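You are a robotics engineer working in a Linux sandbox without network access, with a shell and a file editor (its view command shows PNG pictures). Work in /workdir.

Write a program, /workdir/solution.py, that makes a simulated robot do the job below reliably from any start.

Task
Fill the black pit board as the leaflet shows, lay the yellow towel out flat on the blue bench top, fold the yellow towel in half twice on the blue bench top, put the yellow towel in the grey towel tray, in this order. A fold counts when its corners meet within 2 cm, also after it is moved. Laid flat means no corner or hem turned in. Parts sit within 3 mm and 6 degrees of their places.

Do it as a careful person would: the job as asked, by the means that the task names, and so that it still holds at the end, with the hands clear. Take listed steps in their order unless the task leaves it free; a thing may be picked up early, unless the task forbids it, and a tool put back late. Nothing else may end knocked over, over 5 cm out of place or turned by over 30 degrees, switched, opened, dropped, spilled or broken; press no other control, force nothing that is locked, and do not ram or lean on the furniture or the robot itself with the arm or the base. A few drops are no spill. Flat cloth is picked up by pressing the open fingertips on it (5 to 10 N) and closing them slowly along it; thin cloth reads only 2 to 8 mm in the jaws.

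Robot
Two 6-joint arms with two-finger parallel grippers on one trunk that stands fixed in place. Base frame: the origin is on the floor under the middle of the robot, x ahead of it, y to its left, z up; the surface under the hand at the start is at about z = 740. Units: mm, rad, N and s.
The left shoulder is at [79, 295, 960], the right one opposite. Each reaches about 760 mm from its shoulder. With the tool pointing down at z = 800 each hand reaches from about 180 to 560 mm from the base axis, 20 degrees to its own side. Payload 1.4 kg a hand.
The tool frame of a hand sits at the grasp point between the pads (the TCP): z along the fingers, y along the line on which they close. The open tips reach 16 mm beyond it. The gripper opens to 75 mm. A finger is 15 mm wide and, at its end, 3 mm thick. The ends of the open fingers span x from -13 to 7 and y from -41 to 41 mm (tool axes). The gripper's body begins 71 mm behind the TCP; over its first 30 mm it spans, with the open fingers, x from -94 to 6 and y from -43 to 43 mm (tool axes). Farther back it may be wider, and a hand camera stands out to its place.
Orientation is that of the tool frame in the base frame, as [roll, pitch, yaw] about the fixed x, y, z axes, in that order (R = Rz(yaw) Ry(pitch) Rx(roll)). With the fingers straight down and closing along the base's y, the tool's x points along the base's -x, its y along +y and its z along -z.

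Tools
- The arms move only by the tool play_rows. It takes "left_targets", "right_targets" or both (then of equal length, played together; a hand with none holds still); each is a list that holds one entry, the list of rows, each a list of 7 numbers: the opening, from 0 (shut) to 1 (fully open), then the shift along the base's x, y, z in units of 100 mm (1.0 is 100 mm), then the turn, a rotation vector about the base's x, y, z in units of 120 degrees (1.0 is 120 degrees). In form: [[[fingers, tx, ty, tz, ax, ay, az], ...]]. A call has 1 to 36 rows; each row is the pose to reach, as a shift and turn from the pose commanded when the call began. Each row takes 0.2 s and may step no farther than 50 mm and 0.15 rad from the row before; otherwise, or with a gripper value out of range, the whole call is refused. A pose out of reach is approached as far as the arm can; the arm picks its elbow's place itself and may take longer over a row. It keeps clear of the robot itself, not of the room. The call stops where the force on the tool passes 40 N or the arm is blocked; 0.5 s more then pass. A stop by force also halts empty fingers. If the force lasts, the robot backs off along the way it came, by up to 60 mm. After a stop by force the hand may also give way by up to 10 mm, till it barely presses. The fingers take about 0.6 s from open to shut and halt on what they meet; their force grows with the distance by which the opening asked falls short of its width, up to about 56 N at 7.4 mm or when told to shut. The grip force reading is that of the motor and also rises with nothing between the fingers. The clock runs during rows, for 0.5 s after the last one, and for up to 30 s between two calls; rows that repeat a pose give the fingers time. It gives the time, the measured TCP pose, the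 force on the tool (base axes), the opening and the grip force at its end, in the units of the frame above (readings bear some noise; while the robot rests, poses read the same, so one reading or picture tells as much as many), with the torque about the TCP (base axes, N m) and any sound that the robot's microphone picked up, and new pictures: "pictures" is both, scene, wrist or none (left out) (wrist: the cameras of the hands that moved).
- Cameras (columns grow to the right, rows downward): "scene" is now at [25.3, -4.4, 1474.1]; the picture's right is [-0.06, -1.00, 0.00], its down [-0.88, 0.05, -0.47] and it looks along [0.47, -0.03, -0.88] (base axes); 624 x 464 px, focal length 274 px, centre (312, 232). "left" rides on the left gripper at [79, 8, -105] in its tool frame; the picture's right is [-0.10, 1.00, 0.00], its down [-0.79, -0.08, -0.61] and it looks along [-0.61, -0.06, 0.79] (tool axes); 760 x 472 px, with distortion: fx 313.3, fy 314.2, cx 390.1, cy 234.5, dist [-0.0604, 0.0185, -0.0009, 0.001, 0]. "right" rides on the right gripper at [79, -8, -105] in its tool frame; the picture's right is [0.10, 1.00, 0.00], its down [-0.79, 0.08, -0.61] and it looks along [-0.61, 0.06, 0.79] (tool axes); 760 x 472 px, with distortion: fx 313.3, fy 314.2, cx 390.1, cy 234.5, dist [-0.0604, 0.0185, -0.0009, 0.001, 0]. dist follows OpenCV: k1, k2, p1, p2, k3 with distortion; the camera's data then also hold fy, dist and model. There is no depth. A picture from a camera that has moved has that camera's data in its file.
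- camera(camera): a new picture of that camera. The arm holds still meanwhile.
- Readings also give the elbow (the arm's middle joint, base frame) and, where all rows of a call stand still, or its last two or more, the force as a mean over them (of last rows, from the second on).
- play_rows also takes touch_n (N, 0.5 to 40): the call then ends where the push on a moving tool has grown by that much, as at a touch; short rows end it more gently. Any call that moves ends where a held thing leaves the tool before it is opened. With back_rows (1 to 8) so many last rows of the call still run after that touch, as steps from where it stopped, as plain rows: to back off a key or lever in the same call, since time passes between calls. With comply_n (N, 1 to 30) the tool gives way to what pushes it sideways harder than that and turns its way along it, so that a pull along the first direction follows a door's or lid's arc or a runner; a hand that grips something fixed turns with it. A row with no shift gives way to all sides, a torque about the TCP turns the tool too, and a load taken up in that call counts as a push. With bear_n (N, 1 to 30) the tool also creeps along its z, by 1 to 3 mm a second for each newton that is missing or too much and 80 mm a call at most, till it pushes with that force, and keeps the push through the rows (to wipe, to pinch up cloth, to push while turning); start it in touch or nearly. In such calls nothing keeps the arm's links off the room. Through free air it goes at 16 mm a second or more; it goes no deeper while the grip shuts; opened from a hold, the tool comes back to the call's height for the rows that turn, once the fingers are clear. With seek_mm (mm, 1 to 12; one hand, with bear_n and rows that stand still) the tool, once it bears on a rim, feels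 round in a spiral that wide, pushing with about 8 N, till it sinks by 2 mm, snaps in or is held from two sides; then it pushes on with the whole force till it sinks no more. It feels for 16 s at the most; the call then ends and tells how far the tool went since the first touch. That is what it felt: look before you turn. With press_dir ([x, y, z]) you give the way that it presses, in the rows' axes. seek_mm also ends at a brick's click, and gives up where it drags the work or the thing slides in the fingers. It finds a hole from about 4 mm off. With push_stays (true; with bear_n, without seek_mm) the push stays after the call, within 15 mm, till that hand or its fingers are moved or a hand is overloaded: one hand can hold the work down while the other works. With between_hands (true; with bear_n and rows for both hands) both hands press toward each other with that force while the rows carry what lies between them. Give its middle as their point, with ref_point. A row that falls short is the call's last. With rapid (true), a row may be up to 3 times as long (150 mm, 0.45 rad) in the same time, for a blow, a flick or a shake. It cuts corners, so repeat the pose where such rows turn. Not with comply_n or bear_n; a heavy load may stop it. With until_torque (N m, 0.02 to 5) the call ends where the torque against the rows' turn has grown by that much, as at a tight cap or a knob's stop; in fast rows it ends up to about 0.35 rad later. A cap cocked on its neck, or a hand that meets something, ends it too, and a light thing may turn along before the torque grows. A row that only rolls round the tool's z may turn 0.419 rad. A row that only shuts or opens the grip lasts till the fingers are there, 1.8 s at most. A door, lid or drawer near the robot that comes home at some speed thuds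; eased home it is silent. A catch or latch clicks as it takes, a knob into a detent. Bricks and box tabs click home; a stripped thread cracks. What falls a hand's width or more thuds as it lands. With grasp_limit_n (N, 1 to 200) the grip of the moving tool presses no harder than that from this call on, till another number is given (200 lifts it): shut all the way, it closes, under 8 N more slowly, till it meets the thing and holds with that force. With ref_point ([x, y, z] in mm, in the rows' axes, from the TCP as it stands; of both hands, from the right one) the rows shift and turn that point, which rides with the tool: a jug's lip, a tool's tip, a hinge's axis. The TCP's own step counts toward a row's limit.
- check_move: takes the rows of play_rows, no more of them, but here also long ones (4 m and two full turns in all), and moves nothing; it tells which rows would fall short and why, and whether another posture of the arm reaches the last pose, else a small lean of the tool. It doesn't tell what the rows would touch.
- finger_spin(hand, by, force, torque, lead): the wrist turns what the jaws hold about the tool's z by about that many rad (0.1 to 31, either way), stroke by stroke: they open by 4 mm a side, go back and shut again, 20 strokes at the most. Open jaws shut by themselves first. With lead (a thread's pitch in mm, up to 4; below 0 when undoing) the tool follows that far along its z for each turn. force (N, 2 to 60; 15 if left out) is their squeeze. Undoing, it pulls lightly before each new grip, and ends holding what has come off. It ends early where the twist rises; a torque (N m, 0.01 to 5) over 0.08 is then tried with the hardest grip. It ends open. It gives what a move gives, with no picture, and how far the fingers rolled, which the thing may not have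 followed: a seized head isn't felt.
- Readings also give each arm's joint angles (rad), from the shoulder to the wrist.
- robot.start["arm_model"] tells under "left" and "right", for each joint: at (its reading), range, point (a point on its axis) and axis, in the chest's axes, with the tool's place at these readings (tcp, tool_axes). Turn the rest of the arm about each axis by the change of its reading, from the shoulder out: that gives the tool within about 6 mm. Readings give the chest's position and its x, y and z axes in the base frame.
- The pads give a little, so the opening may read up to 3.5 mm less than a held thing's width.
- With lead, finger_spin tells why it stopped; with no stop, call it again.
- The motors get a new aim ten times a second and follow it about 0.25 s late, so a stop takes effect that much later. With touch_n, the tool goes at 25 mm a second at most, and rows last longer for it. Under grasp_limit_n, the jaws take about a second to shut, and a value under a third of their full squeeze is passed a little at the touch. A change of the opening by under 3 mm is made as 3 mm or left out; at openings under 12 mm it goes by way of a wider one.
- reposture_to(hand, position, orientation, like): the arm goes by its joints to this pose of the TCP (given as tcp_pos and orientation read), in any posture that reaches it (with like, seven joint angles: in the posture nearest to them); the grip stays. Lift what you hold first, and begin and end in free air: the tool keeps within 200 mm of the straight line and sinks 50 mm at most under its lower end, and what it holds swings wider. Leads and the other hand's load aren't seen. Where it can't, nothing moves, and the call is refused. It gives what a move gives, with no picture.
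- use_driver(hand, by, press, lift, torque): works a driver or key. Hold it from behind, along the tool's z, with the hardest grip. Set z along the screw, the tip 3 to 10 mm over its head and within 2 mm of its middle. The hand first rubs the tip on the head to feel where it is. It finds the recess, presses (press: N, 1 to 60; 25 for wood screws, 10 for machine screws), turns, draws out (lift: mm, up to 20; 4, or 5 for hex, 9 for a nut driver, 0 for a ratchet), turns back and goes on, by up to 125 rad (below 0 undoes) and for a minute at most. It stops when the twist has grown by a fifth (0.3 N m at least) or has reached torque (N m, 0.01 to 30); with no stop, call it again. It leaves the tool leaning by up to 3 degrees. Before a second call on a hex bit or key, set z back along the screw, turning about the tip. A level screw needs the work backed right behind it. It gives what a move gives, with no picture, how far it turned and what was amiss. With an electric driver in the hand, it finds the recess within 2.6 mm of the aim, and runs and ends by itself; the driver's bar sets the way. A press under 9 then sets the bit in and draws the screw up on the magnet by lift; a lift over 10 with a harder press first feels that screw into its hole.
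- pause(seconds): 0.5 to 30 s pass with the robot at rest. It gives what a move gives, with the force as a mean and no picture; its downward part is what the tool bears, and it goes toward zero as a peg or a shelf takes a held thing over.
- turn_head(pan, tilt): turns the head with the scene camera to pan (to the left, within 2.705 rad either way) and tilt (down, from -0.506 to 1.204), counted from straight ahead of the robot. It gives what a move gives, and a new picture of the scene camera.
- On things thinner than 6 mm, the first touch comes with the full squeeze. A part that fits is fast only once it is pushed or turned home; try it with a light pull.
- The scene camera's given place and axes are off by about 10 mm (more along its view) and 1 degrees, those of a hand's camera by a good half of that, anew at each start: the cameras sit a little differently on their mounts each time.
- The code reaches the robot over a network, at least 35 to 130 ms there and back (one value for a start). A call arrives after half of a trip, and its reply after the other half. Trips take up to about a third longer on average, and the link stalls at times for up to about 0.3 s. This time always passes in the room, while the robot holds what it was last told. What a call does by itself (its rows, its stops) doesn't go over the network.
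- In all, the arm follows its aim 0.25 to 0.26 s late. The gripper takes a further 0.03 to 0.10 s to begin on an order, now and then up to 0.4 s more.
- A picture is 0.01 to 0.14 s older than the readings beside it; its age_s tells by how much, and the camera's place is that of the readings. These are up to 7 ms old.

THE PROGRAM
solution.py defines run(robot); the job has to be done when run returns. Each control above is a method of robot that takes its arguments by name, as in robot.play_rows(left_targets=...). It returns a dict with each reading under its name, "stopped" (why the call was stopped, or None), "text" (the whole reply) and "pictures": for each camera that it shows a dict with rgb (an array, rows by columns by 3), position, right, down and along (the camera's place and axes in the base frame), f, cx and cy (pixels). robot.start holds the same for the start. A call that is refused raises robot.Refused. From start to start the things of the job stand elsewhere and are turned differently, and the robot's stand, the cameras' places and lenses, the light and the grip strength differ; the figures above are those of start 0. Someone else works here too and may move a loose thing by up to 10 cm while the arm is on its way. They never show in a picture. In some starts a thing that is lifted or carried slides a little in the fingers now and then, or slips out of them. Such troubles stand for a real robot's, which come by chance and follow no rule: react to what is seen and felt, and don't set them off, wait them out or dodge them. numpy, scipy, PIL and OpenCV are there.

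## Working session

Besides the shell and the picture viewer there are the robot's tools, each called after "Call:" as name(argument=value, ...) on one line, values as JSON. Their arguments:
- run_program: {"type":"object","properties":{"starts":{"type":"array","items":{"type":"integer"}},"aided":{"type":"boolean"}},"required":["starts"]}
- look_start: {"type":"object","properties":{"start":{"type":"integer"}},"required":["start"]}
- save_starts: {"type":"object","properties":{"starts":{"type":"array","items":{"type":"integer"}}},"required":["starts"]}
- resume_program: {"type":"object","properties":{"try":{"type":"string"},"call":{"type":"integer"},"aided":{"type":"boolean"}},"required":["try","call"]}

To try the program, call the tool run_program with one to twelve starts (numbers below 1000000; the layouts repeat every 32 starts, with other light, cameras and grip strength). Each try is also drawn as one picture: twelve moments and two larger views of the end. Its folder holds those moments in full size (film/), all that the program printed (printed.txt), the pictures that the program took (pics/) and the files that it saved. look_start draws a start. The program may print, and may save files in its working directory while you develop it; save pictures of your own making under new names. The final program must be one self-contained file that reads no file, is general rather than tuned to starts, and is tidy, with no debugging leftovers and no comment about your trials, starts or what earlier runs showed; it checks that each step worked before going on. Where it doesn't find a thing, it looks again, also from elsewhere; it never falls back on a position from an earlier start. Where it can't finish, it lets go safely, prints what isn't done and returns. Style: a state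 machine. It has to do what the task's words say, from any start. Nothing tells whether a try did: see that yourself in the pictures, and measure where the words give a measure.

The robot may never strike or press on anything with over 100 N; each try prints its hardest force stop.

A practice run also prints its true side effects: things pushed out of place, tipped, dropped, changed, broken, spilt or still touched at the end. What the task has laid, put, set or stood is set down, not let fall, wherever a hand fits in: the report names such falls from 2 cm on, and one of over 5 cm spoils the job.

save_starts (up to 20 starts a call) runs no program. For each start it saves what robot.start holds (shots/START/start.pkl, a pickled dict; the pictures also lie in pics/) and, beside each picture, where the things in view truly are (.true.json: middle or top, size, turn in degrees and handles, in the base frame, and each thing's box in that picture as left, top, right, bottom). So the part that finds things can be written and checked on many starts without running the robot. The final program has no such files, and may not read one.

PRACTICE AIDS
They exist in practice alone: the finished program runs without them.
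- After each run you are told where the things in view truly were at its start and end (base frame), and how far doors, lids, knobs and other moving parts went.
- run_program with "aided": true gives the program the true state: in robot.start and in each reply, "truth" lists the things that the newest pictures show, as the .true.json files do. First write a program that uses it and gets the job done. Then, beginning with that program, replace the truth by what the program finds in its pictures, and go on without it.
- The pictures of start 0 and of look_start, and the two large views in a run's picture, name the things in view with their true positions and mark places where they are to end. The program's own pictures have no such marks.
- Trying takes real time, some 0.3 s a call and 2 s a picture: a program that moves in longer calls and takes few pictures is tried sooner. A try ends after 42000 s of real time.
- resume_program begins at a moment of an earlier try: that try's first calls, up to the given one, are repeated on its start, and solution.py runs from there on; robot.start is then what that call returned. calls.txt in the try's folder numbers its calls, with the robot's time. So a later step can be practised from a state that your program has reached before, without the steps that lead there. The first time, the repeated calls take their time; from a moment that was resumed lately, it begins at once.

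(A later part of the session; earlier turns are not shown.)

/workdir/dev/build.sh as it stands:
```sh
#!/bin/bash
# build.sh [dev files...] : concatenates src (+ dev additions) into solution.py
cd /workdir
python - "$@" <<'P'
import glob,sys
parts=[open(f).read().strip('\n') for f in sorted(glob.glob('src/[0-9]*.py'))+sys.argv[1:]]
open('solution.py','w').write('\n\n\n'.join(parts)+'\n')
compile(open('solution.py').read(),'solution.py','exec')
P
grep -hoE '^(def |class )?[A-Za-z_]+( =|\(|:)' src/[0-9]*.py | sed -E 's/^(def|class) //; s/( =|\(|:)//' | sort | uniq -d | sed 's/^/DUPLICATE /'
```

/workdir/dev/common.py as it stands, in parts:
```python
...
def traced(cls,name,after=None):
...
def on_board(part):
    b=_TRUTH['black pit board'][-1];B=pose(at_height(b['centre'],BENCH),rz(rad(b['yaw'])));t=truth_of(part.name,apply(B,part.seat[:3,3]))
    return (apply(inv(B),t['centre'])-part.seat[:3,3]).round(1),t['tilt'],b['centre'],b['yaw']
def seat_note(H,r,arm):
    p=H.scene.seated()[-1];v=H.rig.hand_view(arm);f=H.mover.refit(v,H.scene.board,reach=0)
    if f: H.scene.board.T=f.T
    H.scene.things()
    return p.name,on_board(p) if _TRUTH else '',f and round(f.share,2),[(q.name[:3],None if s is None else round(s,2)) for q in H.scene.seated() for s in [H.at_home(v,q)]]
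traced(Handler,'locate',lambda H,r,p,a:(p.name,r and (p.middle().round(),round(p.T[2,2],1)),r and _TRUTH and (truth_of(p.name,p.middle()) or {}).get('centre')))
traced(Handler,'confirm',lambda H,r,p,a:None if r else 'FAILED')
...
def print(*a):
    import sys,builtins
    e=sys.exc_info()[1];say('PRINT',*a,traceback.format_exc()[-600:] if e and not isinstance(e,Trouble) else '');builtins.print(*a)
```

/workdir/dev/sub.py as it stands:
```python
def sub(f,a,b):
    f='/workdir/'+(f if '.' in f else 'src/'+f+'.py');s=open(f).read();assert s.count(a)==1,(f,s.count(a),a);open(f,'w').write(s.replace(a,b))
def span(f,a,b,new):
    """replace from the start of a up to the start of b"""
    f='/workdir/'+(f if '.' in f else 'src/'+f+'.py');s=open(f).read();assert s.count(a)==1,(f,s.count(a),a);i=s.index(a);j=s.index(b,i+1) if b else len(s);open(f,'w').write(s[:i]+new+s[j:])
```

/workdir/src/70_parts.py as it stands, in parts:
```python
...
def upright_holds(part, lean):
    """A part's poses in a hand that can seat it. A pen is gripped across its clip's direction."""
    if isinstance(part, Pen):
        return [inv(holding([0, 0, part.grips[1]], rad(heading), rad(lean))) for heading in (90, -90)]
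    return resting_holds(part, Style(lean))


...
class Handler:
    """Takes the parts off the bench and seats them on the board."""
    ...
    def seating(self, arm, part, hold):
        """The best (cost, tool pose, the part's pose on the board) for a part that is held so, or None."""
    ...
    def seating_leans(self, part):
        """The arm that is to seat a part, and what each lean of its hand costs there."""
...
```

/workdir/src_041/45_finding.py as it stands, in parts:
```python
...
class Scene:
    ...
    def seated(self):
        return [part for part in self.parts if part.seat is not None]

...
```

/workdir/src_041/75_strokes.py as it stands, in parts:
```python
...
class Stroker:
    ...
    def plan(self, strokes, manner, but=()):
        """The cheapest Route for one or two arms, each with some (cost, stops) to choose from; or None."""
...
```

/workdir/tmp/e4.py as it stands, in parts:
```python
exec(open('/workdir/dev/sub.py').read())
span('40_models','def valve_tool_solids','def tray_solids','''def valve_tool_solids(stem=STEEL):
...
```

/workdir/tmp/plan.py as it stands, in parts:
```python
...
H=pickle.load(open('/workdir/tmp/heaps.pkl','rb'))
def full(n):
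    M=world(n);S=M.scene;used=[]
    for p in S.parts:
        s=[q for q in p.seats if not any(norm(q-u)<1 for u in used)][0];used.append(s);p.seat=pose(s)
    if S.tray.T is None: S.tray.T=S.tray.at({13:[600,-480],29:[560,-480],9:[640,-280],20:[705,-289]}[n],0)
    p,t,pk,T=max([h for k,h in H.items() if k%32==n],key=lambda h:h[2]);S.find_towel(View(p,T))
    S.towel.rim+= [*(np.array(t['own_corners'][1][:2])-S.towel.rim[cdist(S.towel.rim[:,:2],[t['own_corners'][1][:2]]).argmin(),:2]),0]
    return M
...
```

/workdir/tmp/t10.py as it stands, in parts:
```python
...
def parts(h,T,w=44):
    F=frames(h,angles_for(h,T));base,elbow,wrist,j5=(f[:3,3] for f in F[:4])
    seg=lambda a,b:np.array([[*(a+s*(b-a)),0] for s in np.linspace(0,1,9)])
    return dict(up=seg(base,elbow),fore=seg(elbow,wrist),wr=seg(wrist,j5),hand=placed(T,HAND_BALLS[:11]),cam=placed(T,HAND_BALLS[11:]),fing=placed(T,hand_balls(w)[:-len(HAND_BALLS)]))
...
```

```bash
cd /workdir; cat src/47_towel_sight.py src/75_strokes.py
```

```text
# ---------------------------------------------------------------- seeing the towel

SHEET = 296.0
PACE = 2.0


def yellow(view):
    """How much each pixel looks like the towel, from 0 to 1."""
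    red, blue = view.tones[..., 1], view.tones[..., 2]
    return np.clip((-blue - 0.15) / 0.5, 0, 1) * (red > -0.15) * (red < 0.2 - 0.3 * blue)


def area(polygon):
    return cv2.contourArea(polygon[:, :2].astype(np.float32))


class Patch:
    """The rim of the towel as a picture shows it: evenly spaced points, with the cloth to their left."""

    def __init__(self, ring):
        ring = ring[:: 1 if cv2.contourArea(ring[:, :2].astype(np.float32), True) > 0 else -1]
        ring = gaussian_filter1d(ring, 1.5, axis=0, mode="wrap")
        run = np.r_[0, np.cumsum(norm(np.roll(ring, -1, 0) - ring, axis=1))]
        s = np.arange(0, run[-1], PACE)
        self.rim = np.c_[np.interp(s, run[:-1], ring[:, 0]), np.interp(s, run[:-1], ring[:, 1]), np.full(len(s), BENCH)]
        self.area = area(self.rim)
        moments = cv2.moments(self.rim[:, :2].astype(np.float32))
        self.middle = np.array([moments["m10"] / moments["m00"], moments["m01"] / moments["m00"], BENCH])

    @staticmethod
    def seen(view, low, high, z=BENCH + 4, cell=1.5):
        """The largest yellow patch within a rectangle, or None."""
        plan = Plan(view, low, high, z, cell)
        mask = ((plan.of(yellow(view).astype(np.float32)) > 0.5) & plan.seen).astype(np.uint8)
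        mask = cv2.morphologyEx(mask, cv2.MORPH_OPEN, np.ones((3, 3)))
        rings = cv2.findContours(mask, cv2.RETR_EXTERNAL, cv2.CHAIN_APPROX_NONE)[0]
        ring = max((plan.points[ring[:, 0, 1], ring[:, 0, 0]] for ring in rings), key=area, default=None)
        return Patch(ring) if ring is not None and area(ring) > 2500 else None

    def depth(self, point):
        """How far a point lies inside the rim."""
        return cv2.pointPolygonTest(self.rim[:, :2].astype(np.float32), (float(point[0]), float(point[1])), True)

    def turns(self, near, far):
        """How far the rim turns to the left at each point, judged by the stretches from near to far on both sides."""
        near, far = int(near / PACE), int(far / PACE)
        before = np.roll(self.rim, near, 0) - np.roll(self.rim, far, 0)
        after = np.roll(self.rim, -far, 0) - np.roll(self.rim, -near, 0)
        return np.arctan2(np.cross(before, after)[:, 2], (before * after).sum(1))

    def tips(self):
        """The indices of the rim's pointed places."""
        turns = self.turns(0, 16)
        return np.flatnonzero((turns == maximum_filter1d(turns, 15, mode="wrap")) & (turns > rad(40)))

    def inward(self, k):
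        """The direction from a point of the rim into the cloth."""
        return unit(np.cross(UP, self.rim[(k + 11) % len(self.rim)] - self.rim[k - 11]))

    def corner(self, guess, turn):
        """The square corner near a guess that has a side along a direction, or None."""
        axes = rz(turn).T[:2]
        runs = abs(unit(np.roll(self.rim, -3, 0) - np.roll(self.rim, 3, 0)) @ axes.T) > 0.85
        for reach in (75, 50):
            near = norm(self.rim - guess, axis=1) < reach
            sides = [(self.rim[near & runs[:, 1 - k]] - guess) @ axes[k] for k in (0, 1)]
            if min(map(len, sides)) < 8:
                return None
            guess = guess + [np.median(side) for side in sides] @ axes
        return guess if self.depth(guess) > -12 else None

    def hems(self, facing):
        """Stretches of the rim that may be a whole hem, as (doubt, first index, last index), the likeliest first.

        Those whose outer side faces in the given direction are preferred.
        """
        sharp, bends, choices = self.turns(0, 12), self.turns(0, 22), []
        for a, b in itertools.permutations(self.tips(), 2):
            stretch = np.arange(a, a + (b - a) % len(self.rim)) % len(self.rim)
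            length, chord = len(stretch) * PACE, self.rim[b] - self.rim[a]
            if 120 < norm(chord) < SHEET + 15 and length < 1.5 * SHEET:
                doubt = abs(length - SHEET + 12) / 30 + (length - norm(chord)) / 60
                doubt += 6 * (bends[stretch[12:-12]] ** 2).mean() + 4 * np.maximum(0, rad(75) - sharp[[a, b]]).sum()
                choices.append((doubt + 1.5 * (1 - unit(chord) @ level(facing + math.pi / 2)), a, b))
        return sorted(choices)

    def quad(self):
        """The corners, anticlockwise from the near left one, at which four straight sides fitted to the rim meet."""
        box = np.c_[cv2.boxPoints(cv2.minAreaRect(self.rim[:, :2].astype(np.float32))), np.full(4, BENCH)]
        box = np.array(sorted(box, key=lambda corner: bearing(corner - self.middle)))
        along, across = side_offsets(self.rim, box)
        lines = []
        for k in range(4):
            own = (abs(across).argmin(0) == k) & (abs(along[k] - 0.5) < 0.44)
            points = self.rim[own] if own.sum() > 4 else box[[k, (k + 1) % 4]]
            dx, dy, x, y = cv2.fitLine(points[:, :2].astype(np.float32), cv2.DIST_L2, 0, 0.01, 0.01).ravel()
            lines.append(np.cross([x, y, 1], [x + dx, y + dy, 1]))
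        meets = np.cross(np.roll(lines, 1, 0), lines)
        corners = np.c_[meets[:, :2] / meets[:, 2:], np.full(4, BENCH)]
        return np.roll(corners, -unit(sides_of(corners))[:, 1].argmin(), 0)

    def flaw(self):
        """How far the rim and its four straight sides lie apart at the most."""
        corners = self.quad()
        return max(abs(side_offsets(self.rim, corners)[1].min(0)).max(), *(-self.depth(c) for c in corners))


def sides_of(corners):
    return np.roll(corners, -1, 0) - corners


def side_offsets(points, corners):
    """For each side of a polygon and each point: its share of the way along that side, and how far it lies inside."""
    sides, reach = sides_of(corners)[:, None], points - corners[:, None]
    return (reach * sides).sum(2) / (sides**2).sum(2), np.cross(unit(sides), reach)[..., 2]
# ---------------------------------------------------------------- strokes: pinching the cloth and carrying it

PINCH_LEANS = {-30: 0, -15: 0, 0: 0, 15: 0, 25: 0, 35: 0.2, 42: 1.2}  # the wrist yields when it presses aslant
CARRY_STYLES = np.array(list(itertools.product(range(-60, 61, 12), (*PINCH_LEANS, 52, 65), range(-45, 46, 15))))
WITHDRAWAL = pose([0, 0, -45])
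EMPTY = 1.0  # jaws that read less than this hold nothing

Stop = collections.namedtuple("Stop", "point heading roll", defaults=(0.0,))
Route = collections.namedtuple("Route", "cost paths")


class Manner(typing.NamedTuple):
    """How to make a stroke. Between its first two stops the jaws close on the bench. Angles are in degrees."""

    openings: tuple  # at these two stops
    rolls: tuple  # likewise
    lean: float
    bite: tuple  # the least and the most that the jaws may read with the right layers between them
    release: float  # the opening for letting go
    free: bool = False  # whether the hand may turn and tilt as suits the arm, once it holds


def tips_at(point, heading, lean, roll=0.0):
    """The tool pose that has the foremost edge of the fingertips at a point."""
    turn = rz(heading) @ rx(roll) @ ry(math.pi - lean)
    return pose(point, turn) @ pose([-6.5 * np.clip(lean / rad(15), -0.85, 1), 0, -16.2])


def skid(arm, T):
    """How far the fingertips slide outwards when they bear on the bench, because the joints are soft."""
    return 3.0 * give_of(arm.hand, arm.angles_at(T)) * [1, 1, 0]


def scoop(edge, outward, manner):
    """The first two stops for taking an edge: one finger pins the cloth, the other sweeps it up from outside."""

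    def half_span(opening, roll):
        return opening / 2 * (UP * math.sin(roll) - outward * math.cos(roll))

    jaws = list(zip(manner.openings, np.radians(manner.rolls)))
    pin = edge + 8 * outward + UP + 2 * half_span(*jaws[0])
    return [Stop(pin - half_span(opening, roll), bearing(outward) - math.pi / 2, -roll) for opening, roll in jaws]


def cheapest(routes):
    return min(filter(None, routes), key=lambda route: route[0], default=None)


def part_of(paths, first, last=None):
    return {arm: path[first:last] for arm, path in paths.items()}


class Ground:
    """A map of how far each spot of the bench top lies from things, from the edges and from the head's blind zone."""

    CELL, LOW = 3.0, np.array([100.0, -900.0])

    def __init__(self, scene, things):
        x, y = np.mgrid[0:300, 0:600] * self.CELL + self.LOW[:, None, None]
        low, high = scene.bounds()
        free = ((x > max(low[0] - 6, 180)) & (x < high[0]) & (y > low[1]) & (y < high[1])).astype(np.uint8)
        for solids, T in things:
            cells = self.cells(apply(T, np.vstack([solid.points for solid in solids])))
            cv2.fillConvexPoly(free, cv2.convexHull(cells[:, ::-1].astype(np.int32)), 0)
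        self.map = self.CELL * (cv2.distanceTransform(free, cv2.DIST_L2, 5) - cv2.distanceTransform(1 - free, cv2.DIST_L2, 5))

    def cells(self, points):
        return np.clip(((points[..., :2] - self.LOW) / self.CELL).round().astype(int), 0, [299, 599])

    def room(self, middles, turn, length, width):
        """The least clearance round rectangles whose length lies along a direction."""
        share = np.linspace(-0.5, 0.5, 16)
        rim = np.array([(s * length, e * width, 0) for a in share for b in (-0.5, 0.5) for s, e in ((a, b), (b, a))])
        cells = self.cells(np.asarray(middles)[..., None, :] + rim @ rz(turn).T)
        return self.map[cells[..., 0], cells[..., 1]].min(-1)


class Stroker:
    """Finds hand poses for the stops of a stroke, and makes the stroke."""

    def __init__(self, mover):
        self.mover, self.rig, self.scene, self.arms = mover, mover.rig, mover.scene, mover.arms
        self.pinching, self.doubted = {}, None

    def route(self, arm, stops, manner, mate=None, but=()):
        """The cheapest Route of an arm through some stops, clear of the other arm's balls at each; or None."""
        clearance = self.mover.room(arm, self.scene.heap, *but, other=False)

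        def pose_at(k, style):
            point, heading, roll = stops[k]
            roll = roll * math.copysign(1, 90 - style[0]) + rad(style[2])
            return tips_at(point, heading + rad(style[0]), rad(style[1]), roll)

        def awkwardness(style, first, last):
            cost = 0.0
            if any(strain(arm, pose_at(k, style)) == math.inf for k in range(first, last + 1)):
                return math.inf
            for k in range(first, last + 1):
                T, width = pose_at(k, style), manner.release if k else manner.openings[0]
                poses = [T] + [shifted(T, UP * 45)] * (k == 0) + [T @ WITHDRAWAL] * (k == len(stops) - 1)
                apart = gap_between(arm.balls(T, width), mate[k]) - ARMS_APART if mate else math.inf
                room = min(apart, *(clearance(P, width, True) for P in poses))
                cost += (max(strain(arm, P) for P in poses) + crowding(room - 5)) / (3 if k else 1)
            return cost

        def styles_for(side):
            fixed = 2 if manner.free else len(stops)
            leans = [(c + 0.03 * abs(lean - manner.lean), np.array([side, lean, 0])) for lean, c in PINCH_LEANS.items()]
            leans = [(c + self.mover.whim(pose_at(0, style)), style) for c, style in leans]
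            best = least_costly(leans, lambda choice: awkwardness(choice[1], 0, fixed - 1))
            if not best:
                return None
            cost, styles = best[0], [best[1]] * fixed
            options = CARRY_STYLES + [side, 0, 0]
            for k in range(fixed, len(stops)):
                changes = (norm(options - styles[-1], axis=1) / 70) ** 2
                twists = (norm(options - styles[0], axis=1) / 55) ** 2 * (k / len(stops)) ** 4
                best = least_costly(zip(changes + twists, options), lambda choice: awkwardness(choice[1], k, k))
                if not best:
                    return None
                cost, styles = cost + best[0], styles + [best[1]]
            return cost, styles

        best = cheapest(map(styles_for, (0, 180)))
        return best and Route(best[0], {arm: [pose_at(k, style) for k, style in enumerate(best[1])]})

    def plan(self, strokes, manner, but=()):
        """The cheapest Route for one or two arms, each with some (cost, stops) to choose from; or None."""
        whole, mate = Route(0.0, {}), None
        for arm, choices in strokes.items():
            best = None
            for cost, stops in sorted(choices, key=lambda choice: choice[0]):
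                route = (not best or cost < best.cost) and self.route(arm, stops, manner, mate, but)
                best = cheapest([best, route and Route(cost + route.cost, route.paths)])
            if not best:
                return None
            whole = Route(whole.cost + best.cost, whole.paths | best.paths)
            mate = [arm.balls(T, manner.openings[0]) for T in best.paths[arm]]
        return whole

    def solo(self, choices, manner, but=()):
        """The cheapest Route for either arm alone, or None."""
        return cheapest(self.plan({arm: choices}, manner, but) for arm in self.arms.values())

    def displacement(self, arm, point, reach=60):
        """How far the towel's rim round a point lies from where the head saw it, by the hand's picture; or None."""
        view, slack, cell = self.rig.hand_view(arm), 10, 2.5
        plan = Plan(view, point - reach, point + reach, BENCH + 4, cell)
        free = unhidden(view, view.things + gripper(self.mover.other(arm).T, self.mover.other(arm).width))
        valid = ((plan.of(free) > 0.5) & plan.seen).astype(np.float32)
        seen = plan.of(yellow(view).astype(np.float32)) > 0.5
        expected = np.zeros(np.array(valid.shape) + 2 * slack, np.float32)
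        cells = (self.scene.towel.rim[:, :2] - plan.low) / cell + slack
        cv2.fillPoly(expected, [(cells[:, ::-1] * 16).round().astype(np.int32)], 1, shift=4)
        wrong = cv2.matchTemplate(expected, valid * (1 - 2 * seen).astype(np.float32), cv2.TM_CCORR) + (valid * seen).sum()
        shifts = -cell * (np.moveaxis(np.indices(wrong.shape), 0, 2) - slack)
        k = np.unravel_index((wrong + 0.1 * (shifts**2).sum(2)).argmin(), wrong.shape)
        return np.r_[shifts[k], 0], wrong[k] / (valid.sum() + 100)

    def approach(self, goals, manner):
        """Bring the open fingertips to just over their places, and see that the towel still lies there.

        The head has the last word where it sees the towel unchanged after a doubt.
        """
        middle = self.scene.towel.middle
        for k, (arm, T) in enumerate(goals.items()):
            arm.opening = manner.openings[0]
            self.mover.travel(arm, shifted(T, UP * 45), margin=18, but=(self.scene.heap,), alone=k == 0)
        for arm, T in goals.items():
            shift, mismatch = self.displacement(arm, T[:3, 3])
            if (norm(shift) > 20 or mismatch > 0.25) and (self.doubted is None or norm(self.doubted - middle) > 5):
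                self.doubted = middle
                raise Trouble("the towel is not where it was seen")
        for height in (20, 11):
            self.rig.settle({arm: shifted(T, UP * height) for arm, T in goals.items()}, tries=1)

    def sweep_shut(self, paths, manner):
        """Close the jaws on the bench from the first pose of each path to the second, and then shut them."""
        rows = {}
        for arm, (start, end, *_) in paths.items():
            lag = arm.true(arm.aim)[:3, 3] - start[:3, 3]
            shifts = lag - np.outer([0.4, 0.8, 1, 1, 1, 1, 1], skid(arm, start))
            rows[arm] = [arm.reading_at(shifted(T, shift)) for T, shift in zip(line(start, end, 7), shifts)]
            arm.opening = manner.openings[1]
        widths = np.linspace(*manner.openings, 8)[1:]
        self.rig.send(rows, {arm: widths for arm in paths}, bear_n=5, press_dir=[0, 0, -1])
        self.rig.grip({arm: 0 for arm in paths}, bear_n=5, press_dir=[0, 0, -1])

    def pinch(self, route, manner):
        """Take the towel at the start of a Route and raise it a little; gives the rest of its paths."""
        if not route:
            raise Trouble("the towel is out of reach")
        paths = route.paths
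        self.approach({arm: path[0] for arm, path in paths.items()}, manner)
        self.pinching = paths
        self.rig.press(paths, 5, 5)
        self.sweep_shut(paths, manner)
        bitten = all(manner.bite[0] < arm.width < manner.bite[1] for arm in paths)
        self.rig.lift({arm: UP * 35 + skid(arm, path[0]) for arm, path in paths.items()})
        if not bitten or any(arm.width < EMPTY for arm in paths):
            self.release(manner.openings[0])
            raise Trouble("a pinch has not taken the layers it should")
        return part_of(paths, 2)

    def carry(self, paths, speed=0.4, rest=0):
        """Follow paths in step, by straight lines."""
        lines = {arm: [T for A, B in zip([arm.T] + path, path) for T in line(A, B, 4)] for arm, path in paths.items()}
        if self.rig.play(lines, speed, rest, trust=0.7) or any(arm.width < EMPTY for arm in paths):
            raise Trouble("the towel has slipped or caught on something")

    def lay(self, paths, manner):
        """Carry the cloth to just the place where the paths end, and let it go."""
        self.carry(paths)
        self.rig.settle({arm: path[-1] for arm, path in paths.items()}, tries=1, speed=0.3)
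        self.release(manner.release)

    def trail(self, route, manner):
        """Make a stroke whose end need not be exact."""
        self.carry(self.pinch(route, manner), 0.5)
        self.release(manner.release)

    def set_down(self):
        """End a stroke that went wrong: at its end if the cloth has slipped, else back where it began."""
        if self.pinching:
            passed = max(np.argmin([strides(arm.T, T) for T in path]) for arm, path in self.pinching.items())
            way = 1 if any(arm.width < EMPTY for arm in self.pinching) else -1
            paths = {arm: [shifted(T, UP * 10) for T in path[passed::way]] for arm, path in self.pinching.items()}
            try:
                self.rig.play(paths, 0.4, trust=1.0)
            finally:
                self.release(40)

    def release(self, opening):
        """Open the jaws and draw the fingers out of the cloth."""
        arms, self.pinching = self.pinching, {}
        self.rig.grip({arm: opening for arm in arms}, 2)
        paths = {}
        for arm in arms:
            free = within_reach(arm, arm.T, shifted(arm.T @ WITHDRAWAL, UP * 5))
            paths[arm] = line(arm.T, free, 4) + line(free, within_reach(arm, free, shifted(free, UP * 40)), 4)
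        self.rig.play(paths, 0.3, trust=1.0)
```

```bash
cd /workdir; cat src/80_towel.py
```

```text
# ---------------------------------------------------------------- handling the towel

CORNER = Manner(openings=(44, 8), rolls=(9, 9), lean=22, bite=(EMPTY, 11), release=30, free=True)
TIP = CORNER._replace(bite=(EMPTY, 22), release=36)
HEM = Manner(openings=(44, 8), rolls=(9, 9), lean=12, bite=(EMPTY, 6.8), release=26)
END = Manner(openings=(44, 8), rolls=(9, 9), lean=25, bite=(3.2, 12), release=26)
STACK = Manner(openings=(56, 16), rolls=(15, 32), lean=15, bite=(6.5, 20), release=34)
WALL = Manner(openings=(36, 36), rolls=(0, 0), lean=10, bite=(0.8, 8), release=24)

# Paths of the fingertips on which hanging cloth is laid without tucking under, as (distance, height): the distance
# counts from where the held hem is to lie, towards the rest of the cloth.
DRAWING_OUT = ((365, 298), (312, 272), (222, 200), (112, 95), (50, 32), (28, 14))
REVERSING = ((-5, 298), (12, 268), (72, 252), (125, 203), (190, 115), (240, 50), (255, 18))
FOLD_LAYING = ((-45, 298), (-28, 268), (30, 252), (82, 202), (125, 138), (100, 100), (56, 62), (35, 26), (33, 16))
FOLD_ROLL = -27
USUAL_FACING = rad(-150)
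INSET = 15
RUN_UP = 60  # the bench that a hanging hem needs before the line on which it is to lie

# Where the upper corners go in the first fold, from the lower ones (ahead, left). They are set aside because they
# become the inner layer, which has the shorter way round the second fold.
CORNER_OFFSETS = np.array([[-3.0, 5.5, 0], [-14.0, 5.5, 0]])
DRAWING_HEIGHT = 52
DRAWING_ROLLS = (32, 16, 0, 0, 0, 0, 0, 0)

Place = collections.namedtuple("Place", "cost middle turn")


def square(middle, turn, side=SHEET):
    """A square's corners, anticlockwise from the near left one."""
    return middle + side / 2 * np.array([[-1, 1, 0], [-1, -1, 0], [1, -1, 0], [1, 1, 0]]) @ rz(turn).T


def strip_of(sheet, setback, sidestep):
    """The corners of the strip that a sheet gives, when its hems come to lie so far behind and beside the near one."""
    left = unit(sheet[0] - sheet[1])
    ahead = np.cross(left, UP)
    hems = (sheet[0] + sheet[1]) / 2 + setback * ahead + sidestep * left
    return hems + SHEET / 2 * np.array([left, -left, ahead - left, ahead + left])


def curve(*controls):
    """Points along a cubic Bezier curve, and its bearing at each."""
    t = np.array([0, 0.1, 0.25, 0.4, 0.55, 0.7, 0.82, 0.92, 1])[:, None]
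    a, b, c, d = controls
    first, second = ((1 - t) ** 2 * p + 2 * t * (1 - t) * q + t**2 * r for p, q, r in ((a, b, c), (b, c, d)))
    return first + t * (second - first), np.array([bearing(way) for way in second - first])


def is_flat(towel, slack=0):
    sides = norm(sides_of(towel.quad()), axis=1)
    return towel.area > SHEET * (SHEET - 5 - slack) and towel.flaw() < 12 and abs(sides - SHEET).max() < 10 + slack


def is_strip(towel):
    sides = norm(sides_of(towel.quad()), axis=1) - np.array([1, 0.5, 1, 0.5]) * SHEET
    return 0.48 < towel.area / SHEET**2 < 0.54 and towel.flaw() < 18 and abs(sides).max() < 16


def is_stack(towel, slack=0):
    sides = norm(sides_of(towel.quad()), axis=1)
    fills = 0.23 < towel.area / SHEET**2 < 0.31 + slack / 500
    return fills and towel.flaw() < 16 + slack and abs(sides - 154).max() < 19 + slack


def lies_in(tray, towel):
    return (abs(apply(inv(tray.T), towel.rim)[:, :2]) < [122, 117]).all()


class Folder:
    """Plans the two folds and the way into the tray.

    The first fold leaves a strip with its open side towards the robot. The second carries the strip's right end over
    to the left one, so that the stack's closed nose faces the tray.
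    """

    def __init__(self, stroker):
        self.stroker, self.scene, self.arms = stroker, stroker.scene, stroker.arms

    def first_fold(self, hem, goal):
        """The Route for letting the sheet hang by the ends of its near hem, and laying it down double up to a goal."""
        left = unit(hem[0] - hem[1])
        ahead, strokes = np.cross(left, UP), {}
        for hand, corner, end in zip(("left", "right"), hem, goal):
            inset = -INSET * SIDE[hand] * left
            stops = scoop(corner + inset, -ahead, HEM)
            points = [stops[1].point + s * ahead + UP * z for s, z in ((30, 110), (40, 220))]
            points += [end + inset + s * ahead + UP * z for s, z in FOLD_LAYING]
            strokes[self.arms[hand]] = [(0, stops + [Stop(point, stops[0].heading, rad(FOLD_ROLL)) for point in points])]
        return self.stroker.plan(strokes, HEM)

    def see_corners(self, towel, guesses):
        """The ends of the towel's near hem, if they lie square and a hem's length apart; else None."""
        ends = [towel and towel.corner(guess, bearing(guesses[0] - guesses[1])) for guess in guesses]
        found = all(end is not None for end in ends) and -20 < norm(ends[0] - ends[1]) - SHEET < 10
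        return np.array(ends) if found else None

    def fold(self, strip):
        """Make the first fold. Once its lower half lies, the head sees where the held corners have to go."""
        stroker, sheet = self.stroker, self.scene.towel.quad()
        hem, goal = self.see_corners(self.scene.towel, sheet[:2]), strip[:2]
        paths = stroker.pinch(self.first_fold(sheet[:2] if hem is None else hem, goal), HEM)
        for attempt in range(3):
            stroker.carry(part_of(paths, 2 if attempt else 0, 3), 0.6, rest=2)
            stroker.carry(part_of(paths, 3, 7), 0.5)
            lower = self.see_corners(Patch.seen(stroker.rig.head_view(), *self.scene.bounds()), goal)
            if lower is not None:
                shifts = lower - goal + CORNER_OFFSETS @ rz(bearing(lower[0] - lower[1]) - math.pi / 2).T
                closing = {arm: [shifted(T, d) for T in paths[arm][7:]] for arm, d in zip(paths, shifts)}
                return stroker.lay(closing, HEM)
        raise Trouble("the towel's lower half does not lie straight")

    def second_fold(self, strip):
        """The Route for carrying the strip's right end over onto the left one, after drawing it aside if need be."""
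        lead, other = (strip[1] + strip[2]) / 2, (strip[0] + strip[3]) / 2
        along, choices = unit(other - lead), []
        taking = scoop(lead, -along, END)
        start, goal = at_height(taking[1].point, BENCH), other - 40 * along + 3.5 * unit(strip[0] - strip[3])
        for roll, draw in ((55, 0), (45, 0), (35, 0), (45, 50), (35, 50), (35, 100), (35, 150)):
            stops = [Stop(start - draw * along + UP * 22, taking[0].heading, taking[1].roll)] * (draw > 0)
            for angle in np.radians([35, 70, 110, 145, 180]):
                point = start + (goal - start) * (1 - math.cos(angle)) / 2 - draw * along
                height = 7 + 100 * math.sin(angle) + 4.5 * angle
                stops.append(Stop(point + UP * height, taking[0].heading, min(rad(roll), 0.4 * angle)))
            choices.append(((55 - roll) / 5 + draw / 15, taking + stops))
        return self.stroker.solo(choices, END)

    def stowing(self, stack):
        """The Route for taking the stack by its nose and drawing it over the rim into the tray.

        The stack trails and never hangs, and the upright hand leaves its upper layers slack: so they do not shift.
        """
        outward, start = unit(np.cross(sides_of(stack)[1], UP)), stack.mean(0)
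        taking = scoop((stack[1] + stack[2]) / 2, outward, STACK)
        (tips, heading, _), (middle, turn), choices = taking[1], self.scene.tray.spot(), []
        lead, direct = (tips - start) @ outward, bearing(middle - start)
        for quarter, askew, steering in itertools.product((-1, 0, 1), (0, -10, 10, -20, 20), (1, 0.6, 0.2)):
            swing = wrap(turn - direct, math.pi / 2) + quarter * math.pi / 2 + rad(askew)
            final, ease = level(direct + swing), norm(middle - start) / 3
            track, bearings = curve(start, start + ease * outward, middle - ease * final, middle + 5 * final)
            turns = wrap(bearings - bearing(outward))
            turns += (1 - steering) * (np.linspace(0, turns[-1], len(turns)) - turns)
            heights = np.r_[0, np.full(len(turns) - 3, DRAWING_HEIGHT), 40, 20]
            points = track + lead * np.array([level(way) for way in bearings]) + np.outer(heights, UP)
            stops = taking + list(map(Stop, points[1:], heading + turns[1:], -np.radians(DRAWING_ROLLS)))
            if abs(swing) < rad(70):
                choices.append((abs(swing) * 1.5 + abs(askew) / 15 + 1.5 * (1 - steering), stops))
        return self.stroker.solo(choices, STACK)

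    def finishing(self, strip):
        """What the second fold and the way into the tray cost together."""
        fold, middles = self.second_fold(strip), (strip + strip[[1, 0, 3, 2]]) / 2
        stack = np.array([strip[0], middles[1], middles[2], strip[3]])
        with self.scene.tray.supposed(shifted(self.scene.tray.T, self.scene.way_home())):
            stow = fold and self.stowing(stack)
        return 3 * fold.cost + stow.cost if stow else math.inf

    def scheme(self, sheet):
        """The best (cost, strip) for folding a sheet that lies flat, or None."""
        ground, choices = Ground(self.scene, self.scene.things(self.scene.heap)), []
        nearest = self.scene.bounds()[0][0] + RUN_UP
        for setback, sidestep in itertools.product(range(0, 149, 24), range(-120, 121, 40)):
            strip = strip_of(sheet, setback, sidestep)
            room = ground.room(strip.mean(0), bearing(strip[0] - strip[1]), SHEET, SHEET / 2)
            remoteness = abs(strip[:2, 0].mean() - max(335, nearest + 10))
            if remoteness < 65 and strip[:2, 0].min() > nearest and (room > 20 or not sidestep):
                choices.append((remoteness / 50 + abs(sidestep) / 120, strip))

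        def effort(choice):
            later = self.finishing(choice[1])
            first = later < math.inf and self.first_fold(sheet[:2], choice[1][:2])
            return (first.cost + later) / 3 if first else math.inf

        return least_costly(choices, effort)


class Spreader:
    """Makes room for the towel and lays it out flat."""

    def __init__(self, folder):
        self.folder, self.stroker, self.scene, self.arms = folder, folder.stroker, folder.scene, folder.arms
        self.mover, self.rig = self.stroker.mover, self.stroker.rig

    def places(self, count):
        """Some places with room for the spread towel, the best first."""
        ground, found, distinct = Ground(self.scene, self.scene.things(self.scene.heap)), [], []
        middles = np.array([[x, y, BENCH] for x in range(375, 520, 10) for y in range(-300, 301, 10)], float)
        for turn in np.radians(range(-30, 31, 10)):
            room = ground.room(middles, turn, SHEET, SHEET)
            runway = ground.room(middles + 50 * level(turn), turn, SHEET, SHEET)
            costs = abs(middles - [435, 0, BENCH]) @ [0.01, 0.006, 0] + abs(turn) * 2
            costs += np.maximum(0, 35 - room) / 10 + np.maximum(0, 10 - runway) / 40
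            found += [Place(cost, middle, turn) for cost, middle in zip(costs[room > 14], middles[room > 14])]
        for place in sorted(found, key=lambda place: place.cost):
            unlike = (norm(place.middle - other.middle) + 100 * abs(place.turn - other.turn) for other in distinct)
            if len(distinct) < count and all(difference > 35 for difference in unlike):
                distinct.append(place)
        return distinct

    def make_room(self):
        """The best place for the spread towel, and the shift by which the tray has to make way for that."""
        tray, choices, rated = self.scene.tray, [], []
        others = Ground(self.scene, self.scene.things(tray))
        for shift in [np.array([x, y, 0.0]) for x in (0, 30, 60, -60, -120) for y in range(0, -181, -30)]:
            with tray.supposed(shifted(tray.T, shift)):
                if not shift.any() or others.room(*tray.spot(), 226, 216) > 0:
                    effort = 2.5 * shift.any() + abs(shift) @ [0.02, 0.008, 0]
                    choices += [(place.cost + effort, place, shift) for place in self.places(2 if shift.any() else 6)]
        for cost, place, shift in sorted(choices, key=lambda choice: choice[0]):
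            if len(rated) < 10 and all(cost < total for total, *_ in rated) and (not shift.any() or self.tray_slide(shift)):
                with tray.supposed(shifted(tray.T, shift)):
                    scheme = self.folder.scheme(square(place.middle, place.turn))
                rated += [(cost + scheme[0] / 2, place, shift)] if scheme else []
        if not rated:
            raise Trouble("there is no room to spread the towel")
        return cheapest(rated)[1:]

    def is_free(self, place):
        return Ground(self.scene, self.scene.things(self.scene.heap)).room(place.middle, place.turn, SHEET, SHEET) > 8

    def make_way(self, stack):
        """The shift of the tray after which the stack can be drawn in, if possible its way home; or None."""
        tray, home = self.scene.tray, self.scene.way_home()
        others = Ground(self.scene, self.scene.things(tray))
        nearer = [np.array([x, y, 0.0]) for x in (0, -40, -80, -120) for y in (0, 40, -40, 80)]
        for shift in [home] * int(norm(home) > 20) + sorted(nearer, key=norm):
            with tray.supposed(shifted(tray.T, shift)):
                suits = (not shift.any() or others.room(*tray.spot(), 226, 216) > 0) and self.folder.stowing(stack)
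            if suits and (not shift.any() or self.tray_slide(shift)):
                return shift
        return None

    def tray_slide(self, shift):
        """The Route for sliding the tray by one of its walls, or None."""
        (middle, turn), choices = self.scene.tray.spot(), []
        for k, half in enumerate((111.5, 106.5, 111.5, 106.5)):
            outward = turn + k * math.pi / 2
            point = middle + half * level(outward) + UP * 9
            choices.append((0, [Stop(point + share * shift, outward + math.pi / 2) for share in (0, 0, 0.5, 1)]))
        return self.stroker.solo(choices, WALL, (self.scene.tray,))

    def slide_tray(self, shift):
        """Take the tray by a wall and slide it over the bench."""
        route = self.tray_slide(shift)
        if not route:
            raise Trouble("the tray is out of reach")
        ((arm, path),) = route.paths.items()
        arm.opening = WALL.openings[0]
        self.mover.travel(arm, shifted(path[0], UP * 45), margin=20)
        for height in (22, 6, 0):
            self.rig.settle({arm: shifted(path[0], UP * height)}, tries=1, speed=0.3)
        self.stroker.pinching = route.paths
        self.rig.grip({arm: 0})
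        if arm.width > WALL.bite[0]:
            self.scene.tray_touched = True
            self.rig.straight({arm: shifted(arm.true(arm.aim), shift)}, 0.25, rest=1)
        self.stroker.release(WALL.release)

    def holds(self, k, natural=0):
        """Ways of scooping up a tip of the rim, as (cost, two stops); the natural one is square to a hem."""
        tip, inward, holds = self.scene.towel.rim[k], self.scene.towel.inward(k), []
        for angle in (-45, -22, 0, 22, 45):
            outward = rz(rad(angle)) @ -inward
            stops = scoop(tip + 19 * inward + 14 / math.cos(rad(45 - abs(angle))) * outward, outward, CORNER)
            on_bench = (stops[0].point + 24 * outward)[0] > self.scene.bounds()[0][0]
            if on_bench and self.scene.towel.depth(stops[1].point) > 4:
                holds.append((abs(angle - natural) / 22, stops))
        return holds

    def laying_points(self, laying, place):
        """Where a path for laying the towel runs at a place; farther off if the cloth would hang past the edge."""
        points = np.array([place.middle + (s - SHEET / 2) * level(place.turn) + UP * z for s, z in laying])
        spare = points[0, 0] - SHEET / 2 * abs(math.sin(place.turn)) - self.scene.bounds()[0][0]
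        return points + [max(0, 25 - spare), 0, 0]

    def spreading(self, first, last, hands, laying, place):
        """The Route for taking the ends of a hem with these hands, letting the towel hang and laying it down."""
        towel, ahead, strokes = self.scene.towel, level(place.turn), {}
        laying = self.laying_points(laying, place)
        halfway = at_height((towel.rim[first] + towel.rim[last] + 2 * laying[0]) / 4, BENCH + 230)
        for hand, k, other, sense in zip(hands, (first, last), (last, first), (1, -1)):
            chord, hem = towel.rim[other] - towel.rim[k], bearing(towel.inward(k)) - sense * math.pi / 4
            across = level(place.turn - SIDE[hand] * math.pi / 2)
            swing = wrap(bearing(across) - bearing(chord))
            if abs(swing) > rad(125):
                return None
            spin, strokes[self.arms[hand]] = swing + wrap(bearing(chord) - hem), []
            for cost, stops in self.holds(k, 45 * sense):
                (point, heading, _), final = stops[1], stops[1].heading + spin
                half, roll = SHEET / 2 - 2 - (point - towel.rim[k]) @ level(hem), level(final + math.pi / 2) @ ahead / 3
                slack = (SHEET - norm(chord)) / 4 + 8
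                stops += [Stop(point + UP * 110, heading)]
                stops += [Stop(halfway - (half - slack) * rz(-swing / 2) @ across, final - spin / 2, roll / 2)]
                stops += [Stop(middle - half * across, final, roll) for middle in laying]
                strokes[self.arms[hand]].append((cost + abs(swing) / 2, stops))
        return self.stroker.plan(strokes, CORNER)

    def spread(self, laying, place):
        """Lay the towel out by two corners of a hem; tells whether any were within reach."""
        hems = self.scene.towel.hems(USUAL_FACING)
        for _, a, b in [hem for hem in hems[:4] if hem[0] < hems[0][0] + 1.5]:
            route = cheapest(self.spreading(a, b, hands, laying, place) for hands in itertools.permutations(SIDE))
            if route:
                paths = self.stroker.pinch(route, CORNER)
                self.stroker.carry(part_of(paths, 0, 3), 0.6, rest=2)
                self.stroker.carry(part_of(paths, 3), 0.5)
                self.stroker.release(CORNER.release)
                return True
        return False

    def shake_out(self, place):
        """Let the towel hang by its far right tip and lay it down turned across, so that its layers part."""
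        towel, choices = self.scene.towel, []
        for k, spin in itertools.product(towel.tips(), np.radians([-75, 75])):
            for cost, stops in self.holds(k):
                point, heading, _ = stops[1]
                stops += [Stop(point + UP * 110, heading)]
                stops += [Stop(middle, heading + spin) for middle in self.laying_points(DRAWING_OUT, place)]
                choices.append((cost + (point - towel.middle) @ [-0.04, 0.02, 0], stops))
        self.stroker.trail(self.stroker.solo(choices, TIP), TIP)

    def drag(self, pulls):
        """Pull the towel in the best of some ways, each given as (cost, index on the rim, point to pull it to)."""
        towel, choices = self.scene.towel, []
        for cost, k, goal in pulls:
            pull = unit(goal - towel.rim[k])
            spin = np.clip(wrap(bearing(-pull) - bearing(towel.inward(k))), -1, 1) * (towel.depth(goal) < 0)
            for extra, stops in self.holds(k):
                start, heading, _ = stops[1]
                points = [start + UP * 45, (start + goal) / 2 + UP * 55, goal - 35 * pull + UP * 22, goal + UP * 14]
                stops += [Stop(point, heading + share * spin) for point, share in zip(points, (0, 0.6, 1, 1))]
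                choices.append((cost + extra, stops))
        self.stroker.trail(self.stroker.solo(choices, CORNER), CORNER)

    def uncover(self, part, attempt):
        """Turn the towel's rim back from a part; if the part has not been seen, from each side in turn."""
        towel = self.scene.towel
        if not towel:
            raise Trouble(f"the {part.name} is nowhere to be seen")
        spot = towel.middle + 150 * level(attempt * rad(170)) if part.T is None else part.spot()[0]
        aside = 100 * unit(towel.middle - spot) + UP * 22
        distances = norm(towel.rim - spot, axis=1)
        self.drag([(distances[k] / 12, k, towel.rim[k] + aside) for k in np.argsort(distances)[:80:4]])

    def draw_near(self, place):
        """Pull the towel by a hem's nearer end to the near side of its place."""
        towel = self.scene.towel
        ends = [min(hem[1:], key=lambda k: towel.rim[k, 0]) for hem in towel.hems(USUAL_FACING)[:1]]
        tips = [(norm(towel.rim[k] - place.middle + [150, 0, 0]) / 50 + 8 * (k not in ends), k) for k in towel.tips()]
        goals = [((70 - y) / 80, place.middle + rz(place.turn) @ [-115, y, 0]) for y in (70, 30, -10)]
        self.drag([(cost + surcharge, k, goal) for (cost, k), (surcharge, goal) in itertools.product(tips, goals)])
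```

```bash
cd /workdir; python - <<'E'
exec(open('/workdir/dev/sub.py').read())
span('dev/common.py','def seat_note','traced(Handler,\'locate\'','''def seat_note(H,r,arm):
    p=H.scene.seated()[-1];return p.name,on_board(p) if _TRUTH else ''
''')
E
dev/build.sh dev/hook.py dev/common.py dev/towel_log.py; (timeout 560 python dev/mock.py 26 2>&1 | tail -4) & cat > tmp/v18.py <<'E'
exec(open('/workdir/tmp/plan.py').read().split("if __name__")[0])
for n in range(32):
    M=full(n);Hd=Handler(M);S=M.scene;row=[]
    for p in S.parts: p.seat=None;p.T=None
    for p in S.parts[:4]:
        c=[]
        for l in(45,52):
            p.loose=l
            try: a,co=Hd.seating_leans(p);c.append((a.hand[0],min(co.values())))
            except Trouble: c.append(('-',99))
        row.append('%s%+.1f'%(c[1][0] if c[0][0]!=c[1][0] else '',c[1][1]-c[0][1]));lean=min(co,key=co.get);p.seat=Hd.seating(a,p,upright_holds(p,lean)[0])[2]
    print(n,*row,end=' | ',flush=True)
E
timeout 560 python tmp/v18.py; wait
```

```text
0 +0.0 +0.0 +0.0 +0.0 | 1 +0.0 +0.0 +0.0 +0.0 | 2 +0.0 +0.0 +0.0 +0.0 | 3 +0.0 +0.0 +0.0 +0.0 | 4 +0.0 +0.6 +0.0 +0.8 | 5 +0.3 +0.0 +0.1 +0.0 | 6 +0.0 +0.0 +0.0 +0.0 | 7 +0.0 +0.0 +0.0 +0.0 | 8 +0.0 +0.0 +0.0 +0.0 | 9 +0.0 +0.0 +0.0 +0.0 | 10 +0.0 +0.0 +0.0 +0.0 | 11 +0.0 +0.0 +0.0 +0.0 | 12 +0.3 +0.5 +0.0 +0.0 | 13 +0.0 +0.0 +0.0 +0.0 | 14 +0.0 +0.0 +0.0 +0.0 | 15 +0.0 +0.0 +0.0 +0.0 | 16 +0.0 +0.0 +0.0 +0.0 | 17 +0.0 +0.0 +0.0 +0.0 | 18 +0.1 +0.6 +0.0 +0.6 | 19 +0.0 +0.0 +0.0 +0.0 | 20 +0.0 +0.0 +0.0 +0.0 | 21 +0.0 +0.0 +0.0 +0.0 | 22 +0.0 +0.0 +0.0 +0.0 | 23 +0.0 +0.0 +0.0 +0.0 | 24 +0.0 +0.0 +0.0 +0.0 | 25 +0.0 +0.0 +0.0 +0.0 | 26 +0.6 +0.0 +0.0 +0.4 | 27 +0.0 +0.0 +0.0 +0.0 | 28 +0.1 +0.0 +0.0 +0.4 | 29 +0.0 +0.0 +0.0 +0.0 | 30 +0.0 +0.6 +0.1 +0.8 | 31 +0.1 +0.0 +0.0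 +0.0 | Setback: the pressure tester cannot be taken where it lies.
Setback: the pressure tester cannot be taken where it lies.
Not done: the pressure tester is not on the board; the towel is not folded twice; the towel is not in the tray, or the tray is not back in its place.
sim time 604 pictures 163 [np.float64(0.2), np.float64(0.1), np.float64(0.1), np.float64(0.2), np.float64(0.1), np.float64(0.9), np.float64(0.2), np.float64(60.4)]
```

```bash
cd /workdir; for s in 471 475 479 453; do echo == $s; grep -E "see_towel|TROUBLE|draw_near|shake|SPOIL|make_room|slide_tray" runs/041_start$s/log.txt | grep -v "seat\|DROPPED" | cut -c6-150 | sed 's/see_towel//'| grep -v "see_towel None" | cut -c1-130; done; cat dev/states.py
```

```text
== 471
422.0 #331 hand_over TROUBLE the arm was stopped on its way
489.7 #383 make_room (array([435.,  10.]), np.float64(0.0), array([0., 0.]))
533.5 #396 draw_near 
681.7 #475 >shake_out area 0.315 sides [166 169 147 186] flaw 14 q01 [[552,-198],[486,-350]] | open 0.26 at [548,-211,8] rel [[8,0
721.3 #489 shake_out 
734.3 #495 pinch TROUBLE the towel is not where it was seen
768.2 #512 pinch TROUBLE a pinch has not taken the layers it should
868.1 #568 draw_near 
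871.5 #570 >shake_out area 0.473 sides [351 131 348 138] flaw 42 q01 [[284,110],[486,-177]] | open 0.47 [[536,-176,32],[440,-5,3],
877.7 #572 pinch TROUBLE the towel is not where it was seen
877.7 #572 shake_out TROUBLE the towel is not where it was seen
== 475
473.9 #366 make_room (array([435., 210.]), np.float64(0.0), array([0., 0.]))
656.3 #459 draw_near 
682.5 #474 draw_near 
708.0 #489 draw_near 
855.0 #565 pinch TROUBLE a pinch has not taken the layers it should
== 479
462.9 #368 make_room (array([ 435., -100.]), np.float64(0.0), array([0., 0.]))
490.5 #381 draw_near 
646.7 #467 >shake_out area 0.483 sides [295 129 302 158] flaw 14 q01 [[287,70],[313,-223]] | open 0.49 pairs [297,69,3]+[6,0,6] [3
646.7 #467 SPOIL
675.4 #481 shake_out 
685.0 #484 pinch TROUBLE there is no clear way for the arm
699.8 #488 pinch TROUBLE there is no clear way for the arm
714.8 #492 pinch TROUBLE there is no clear way for the arm
729.5 #496 pinch TROUBLE there is no clear way for the arm
744.1 #500 pinch TROUBLE there is no clear way for the arm
751.7 #503 >shake_out area 0.347 sides [ 87 329 145 243] flaw 24 q01 [[360,-41],[305,-108]] | open 0.37 pairs [381,-19,8]+[17,-11,
780.1 #517 shake_out 
886.5 #573 pinch TROUBLE a pinch has not taken the layers it should
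== 453
436.8 #355 make_room (array([495., -40.]), np.float64(0.0), array([0., 0.]))
459.6 #368 draw_near 
482.1 #383 draw_near 
505.5 #398 draw_near 
528.8 #413 draw_near 
604.8 #459 SPOIL
634.5 #473 shake_out 
"""states.py cols run[:first-last] ...: top views of the towel at each see_towel, with true corners and pinches"""
exec(open('/workdir/dev/lib.py').read())
import re,ast
ims=[];cols=int(sys.argv[1])
for a in sys.argv[2:]:
    run,_,rng=a.partition(':');L=load(run);lines=open(f'/workdir/runs/{run}/log.txt').read().split('\n');S=[]
    for i,l in enumerate(lines):
        m=re.search(r'#(\d+) >(\w+) area (\S+)',l)
        if m:
            nxt=list(itertools.takewhile(lambda x:' >' not in x,lines[i+1:]));P=[re.findall(r"\('([lr])', \[(-?\d+), (-?\d+)\], '(-?\d+)/",x) for x in nxt if ' shut ' in x]
            S.append((int(m[1]),m[2],m[3],P[0] if P else []))
    if rng: lo,hi=map(int,rng.split('-'));S=S[lo:hi+1]
    for n,st,ar,P in S:
        while 'scene' not in L[n-1][2].get('pictures',{}): n-=1
        r=L[n-1][2];p=r['pictures']['scene'];v=View(p,pose(p['position'],Rotation.from_matrix(np.array([p['right'],p['down'],p['along']]).T).as_matrix()))
        pt=Patch.seen(v,np.array([150,-700]),np.array([900,700]));c=pt.middle;pl=Plan(v,c-225,c+225,BENCH+4,1.125)
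        im=cv2.remap(p['rgb'],pl.uv[...,0].astype(np.float32),pl.uv[...,1].astype(np.float32),cv2.INTER_CUBIC)[::-1,::-1,::-1].copy();im=cv2.convertScaleAbs(im,alpha=1.25)
        t=[t for t in r.get('truth',[]) if 'own_corners' in t];d=np.zeros(2)
        px=lambda q:tuple(int(x) for x in (len(im)-1-(np.array(q[:2],float)+d-pl.low)/1.125)[::-1])
        if t:
            d=c[:2]-np.array(t[0]['centre'][:2]) if False else d
            for k,q in enumerate(t[0]['own_corners']): cv2.circle(im,px(q),4,(0,0,255),1);cv2.putText(im,'%d:%d'%(k,q[2]-740),(px(q)[0]+5,px(q)[1]-4),0,.5,(0,0,200),1)
        for h,x,y,hd in P:
            q=np.array([int(x),int(y),0.]);e=level(rad(int(hd)+90))*20;cv2.line(im,px(q-e),px(q+e),(255,0,0),1);cv2.putText(im,h,px(q),0,.6,(255,255,255),1)
        cv2.putText(im,f'{run[-3:]} #{n} {st} {ar}',(3,16),0,.55,(0,255,255),1);ims.append(im)
    del L
W=1600//cols;sheet(ims,'/workdir/tmp/a.png',cols,W,W);print(len(ims))
```

```bash
cd /workdir; grep -vE "sight_seat|PRINT" tmp/mock_start26/log.txt | tail -60 | head -26 | cut -c1-170; python dev/states.py 6 041_start471:0-11 041_start475:0-11
```

```text
 110 502.1 #378 at_home ('pressure tester', 0.0)
 110 504.4 #380 at_home ('pressure tester', 0.0)
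 110 504.4 #380 at_home ('pressure tester', 0.0)
 110 504.4 #380 at_home ('pressure tester', 0.0)
 110 504.4 #380 at_home ('pressure tester', 0.0)
 111 507.9 #382 recover 
 112 511.6 #384 locate ('pressure tester', (array([498., -10., 761.]), np.float64(0.0)), {})
 113 511.6 #384 bring_nearer TROUBLE the pressure tester cannot be taken where it lies
 113 511.6 #384 seat_part TROUBLE the pressure tester cannot be taken where it lies
 113 515.8 #387 find_board (array([475.1,  35.5, 740. ]), -1.8676348608780977)
 114 517.1 #389 at_home ('pressure tester', 0.0)
 114 517.1 #389 at_home ('pressure tester', 0.0)
 114 517.1 #389 at_home ('pressure tester', 0.0)
 114 517.1 #389 at_home ('pressure tester', 0.0)
 115 523.5 #392 at_home ('pressure tester', 0.0)
 116 527.0 #394 recover 
 116 530.9 #396 locate ('pressure tester', (array([498., -10., 761.]), np.float64(-0.0)), {})
 117 530.9 #396 bring_nearer TROUBLE the pressure tester cannot be taken where it lies
 117 530.9 #396 seat_part TROUBLE the pressure tester cannot be taken where it lies
 118 538.2 #400 find_board (array([475. ,  35.6, 740. ]), -1.8673509411141525)
 118 539.5 #402 at_home ('pressure tester', 0.0)
 118 539.5 #402 at_home ('pressure tester', 0.0)
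 118 539.5 #402 at_home ('pressure tester', 0.0)
 118 539.5 #402 at_home ('pressure tester', 0.0)
 119 542.8 #404 recover 
 120 546.5 #406 locate ('pressure tester', (array([498., -10., 761.]), np.float64(-0.0)), {})
24
```

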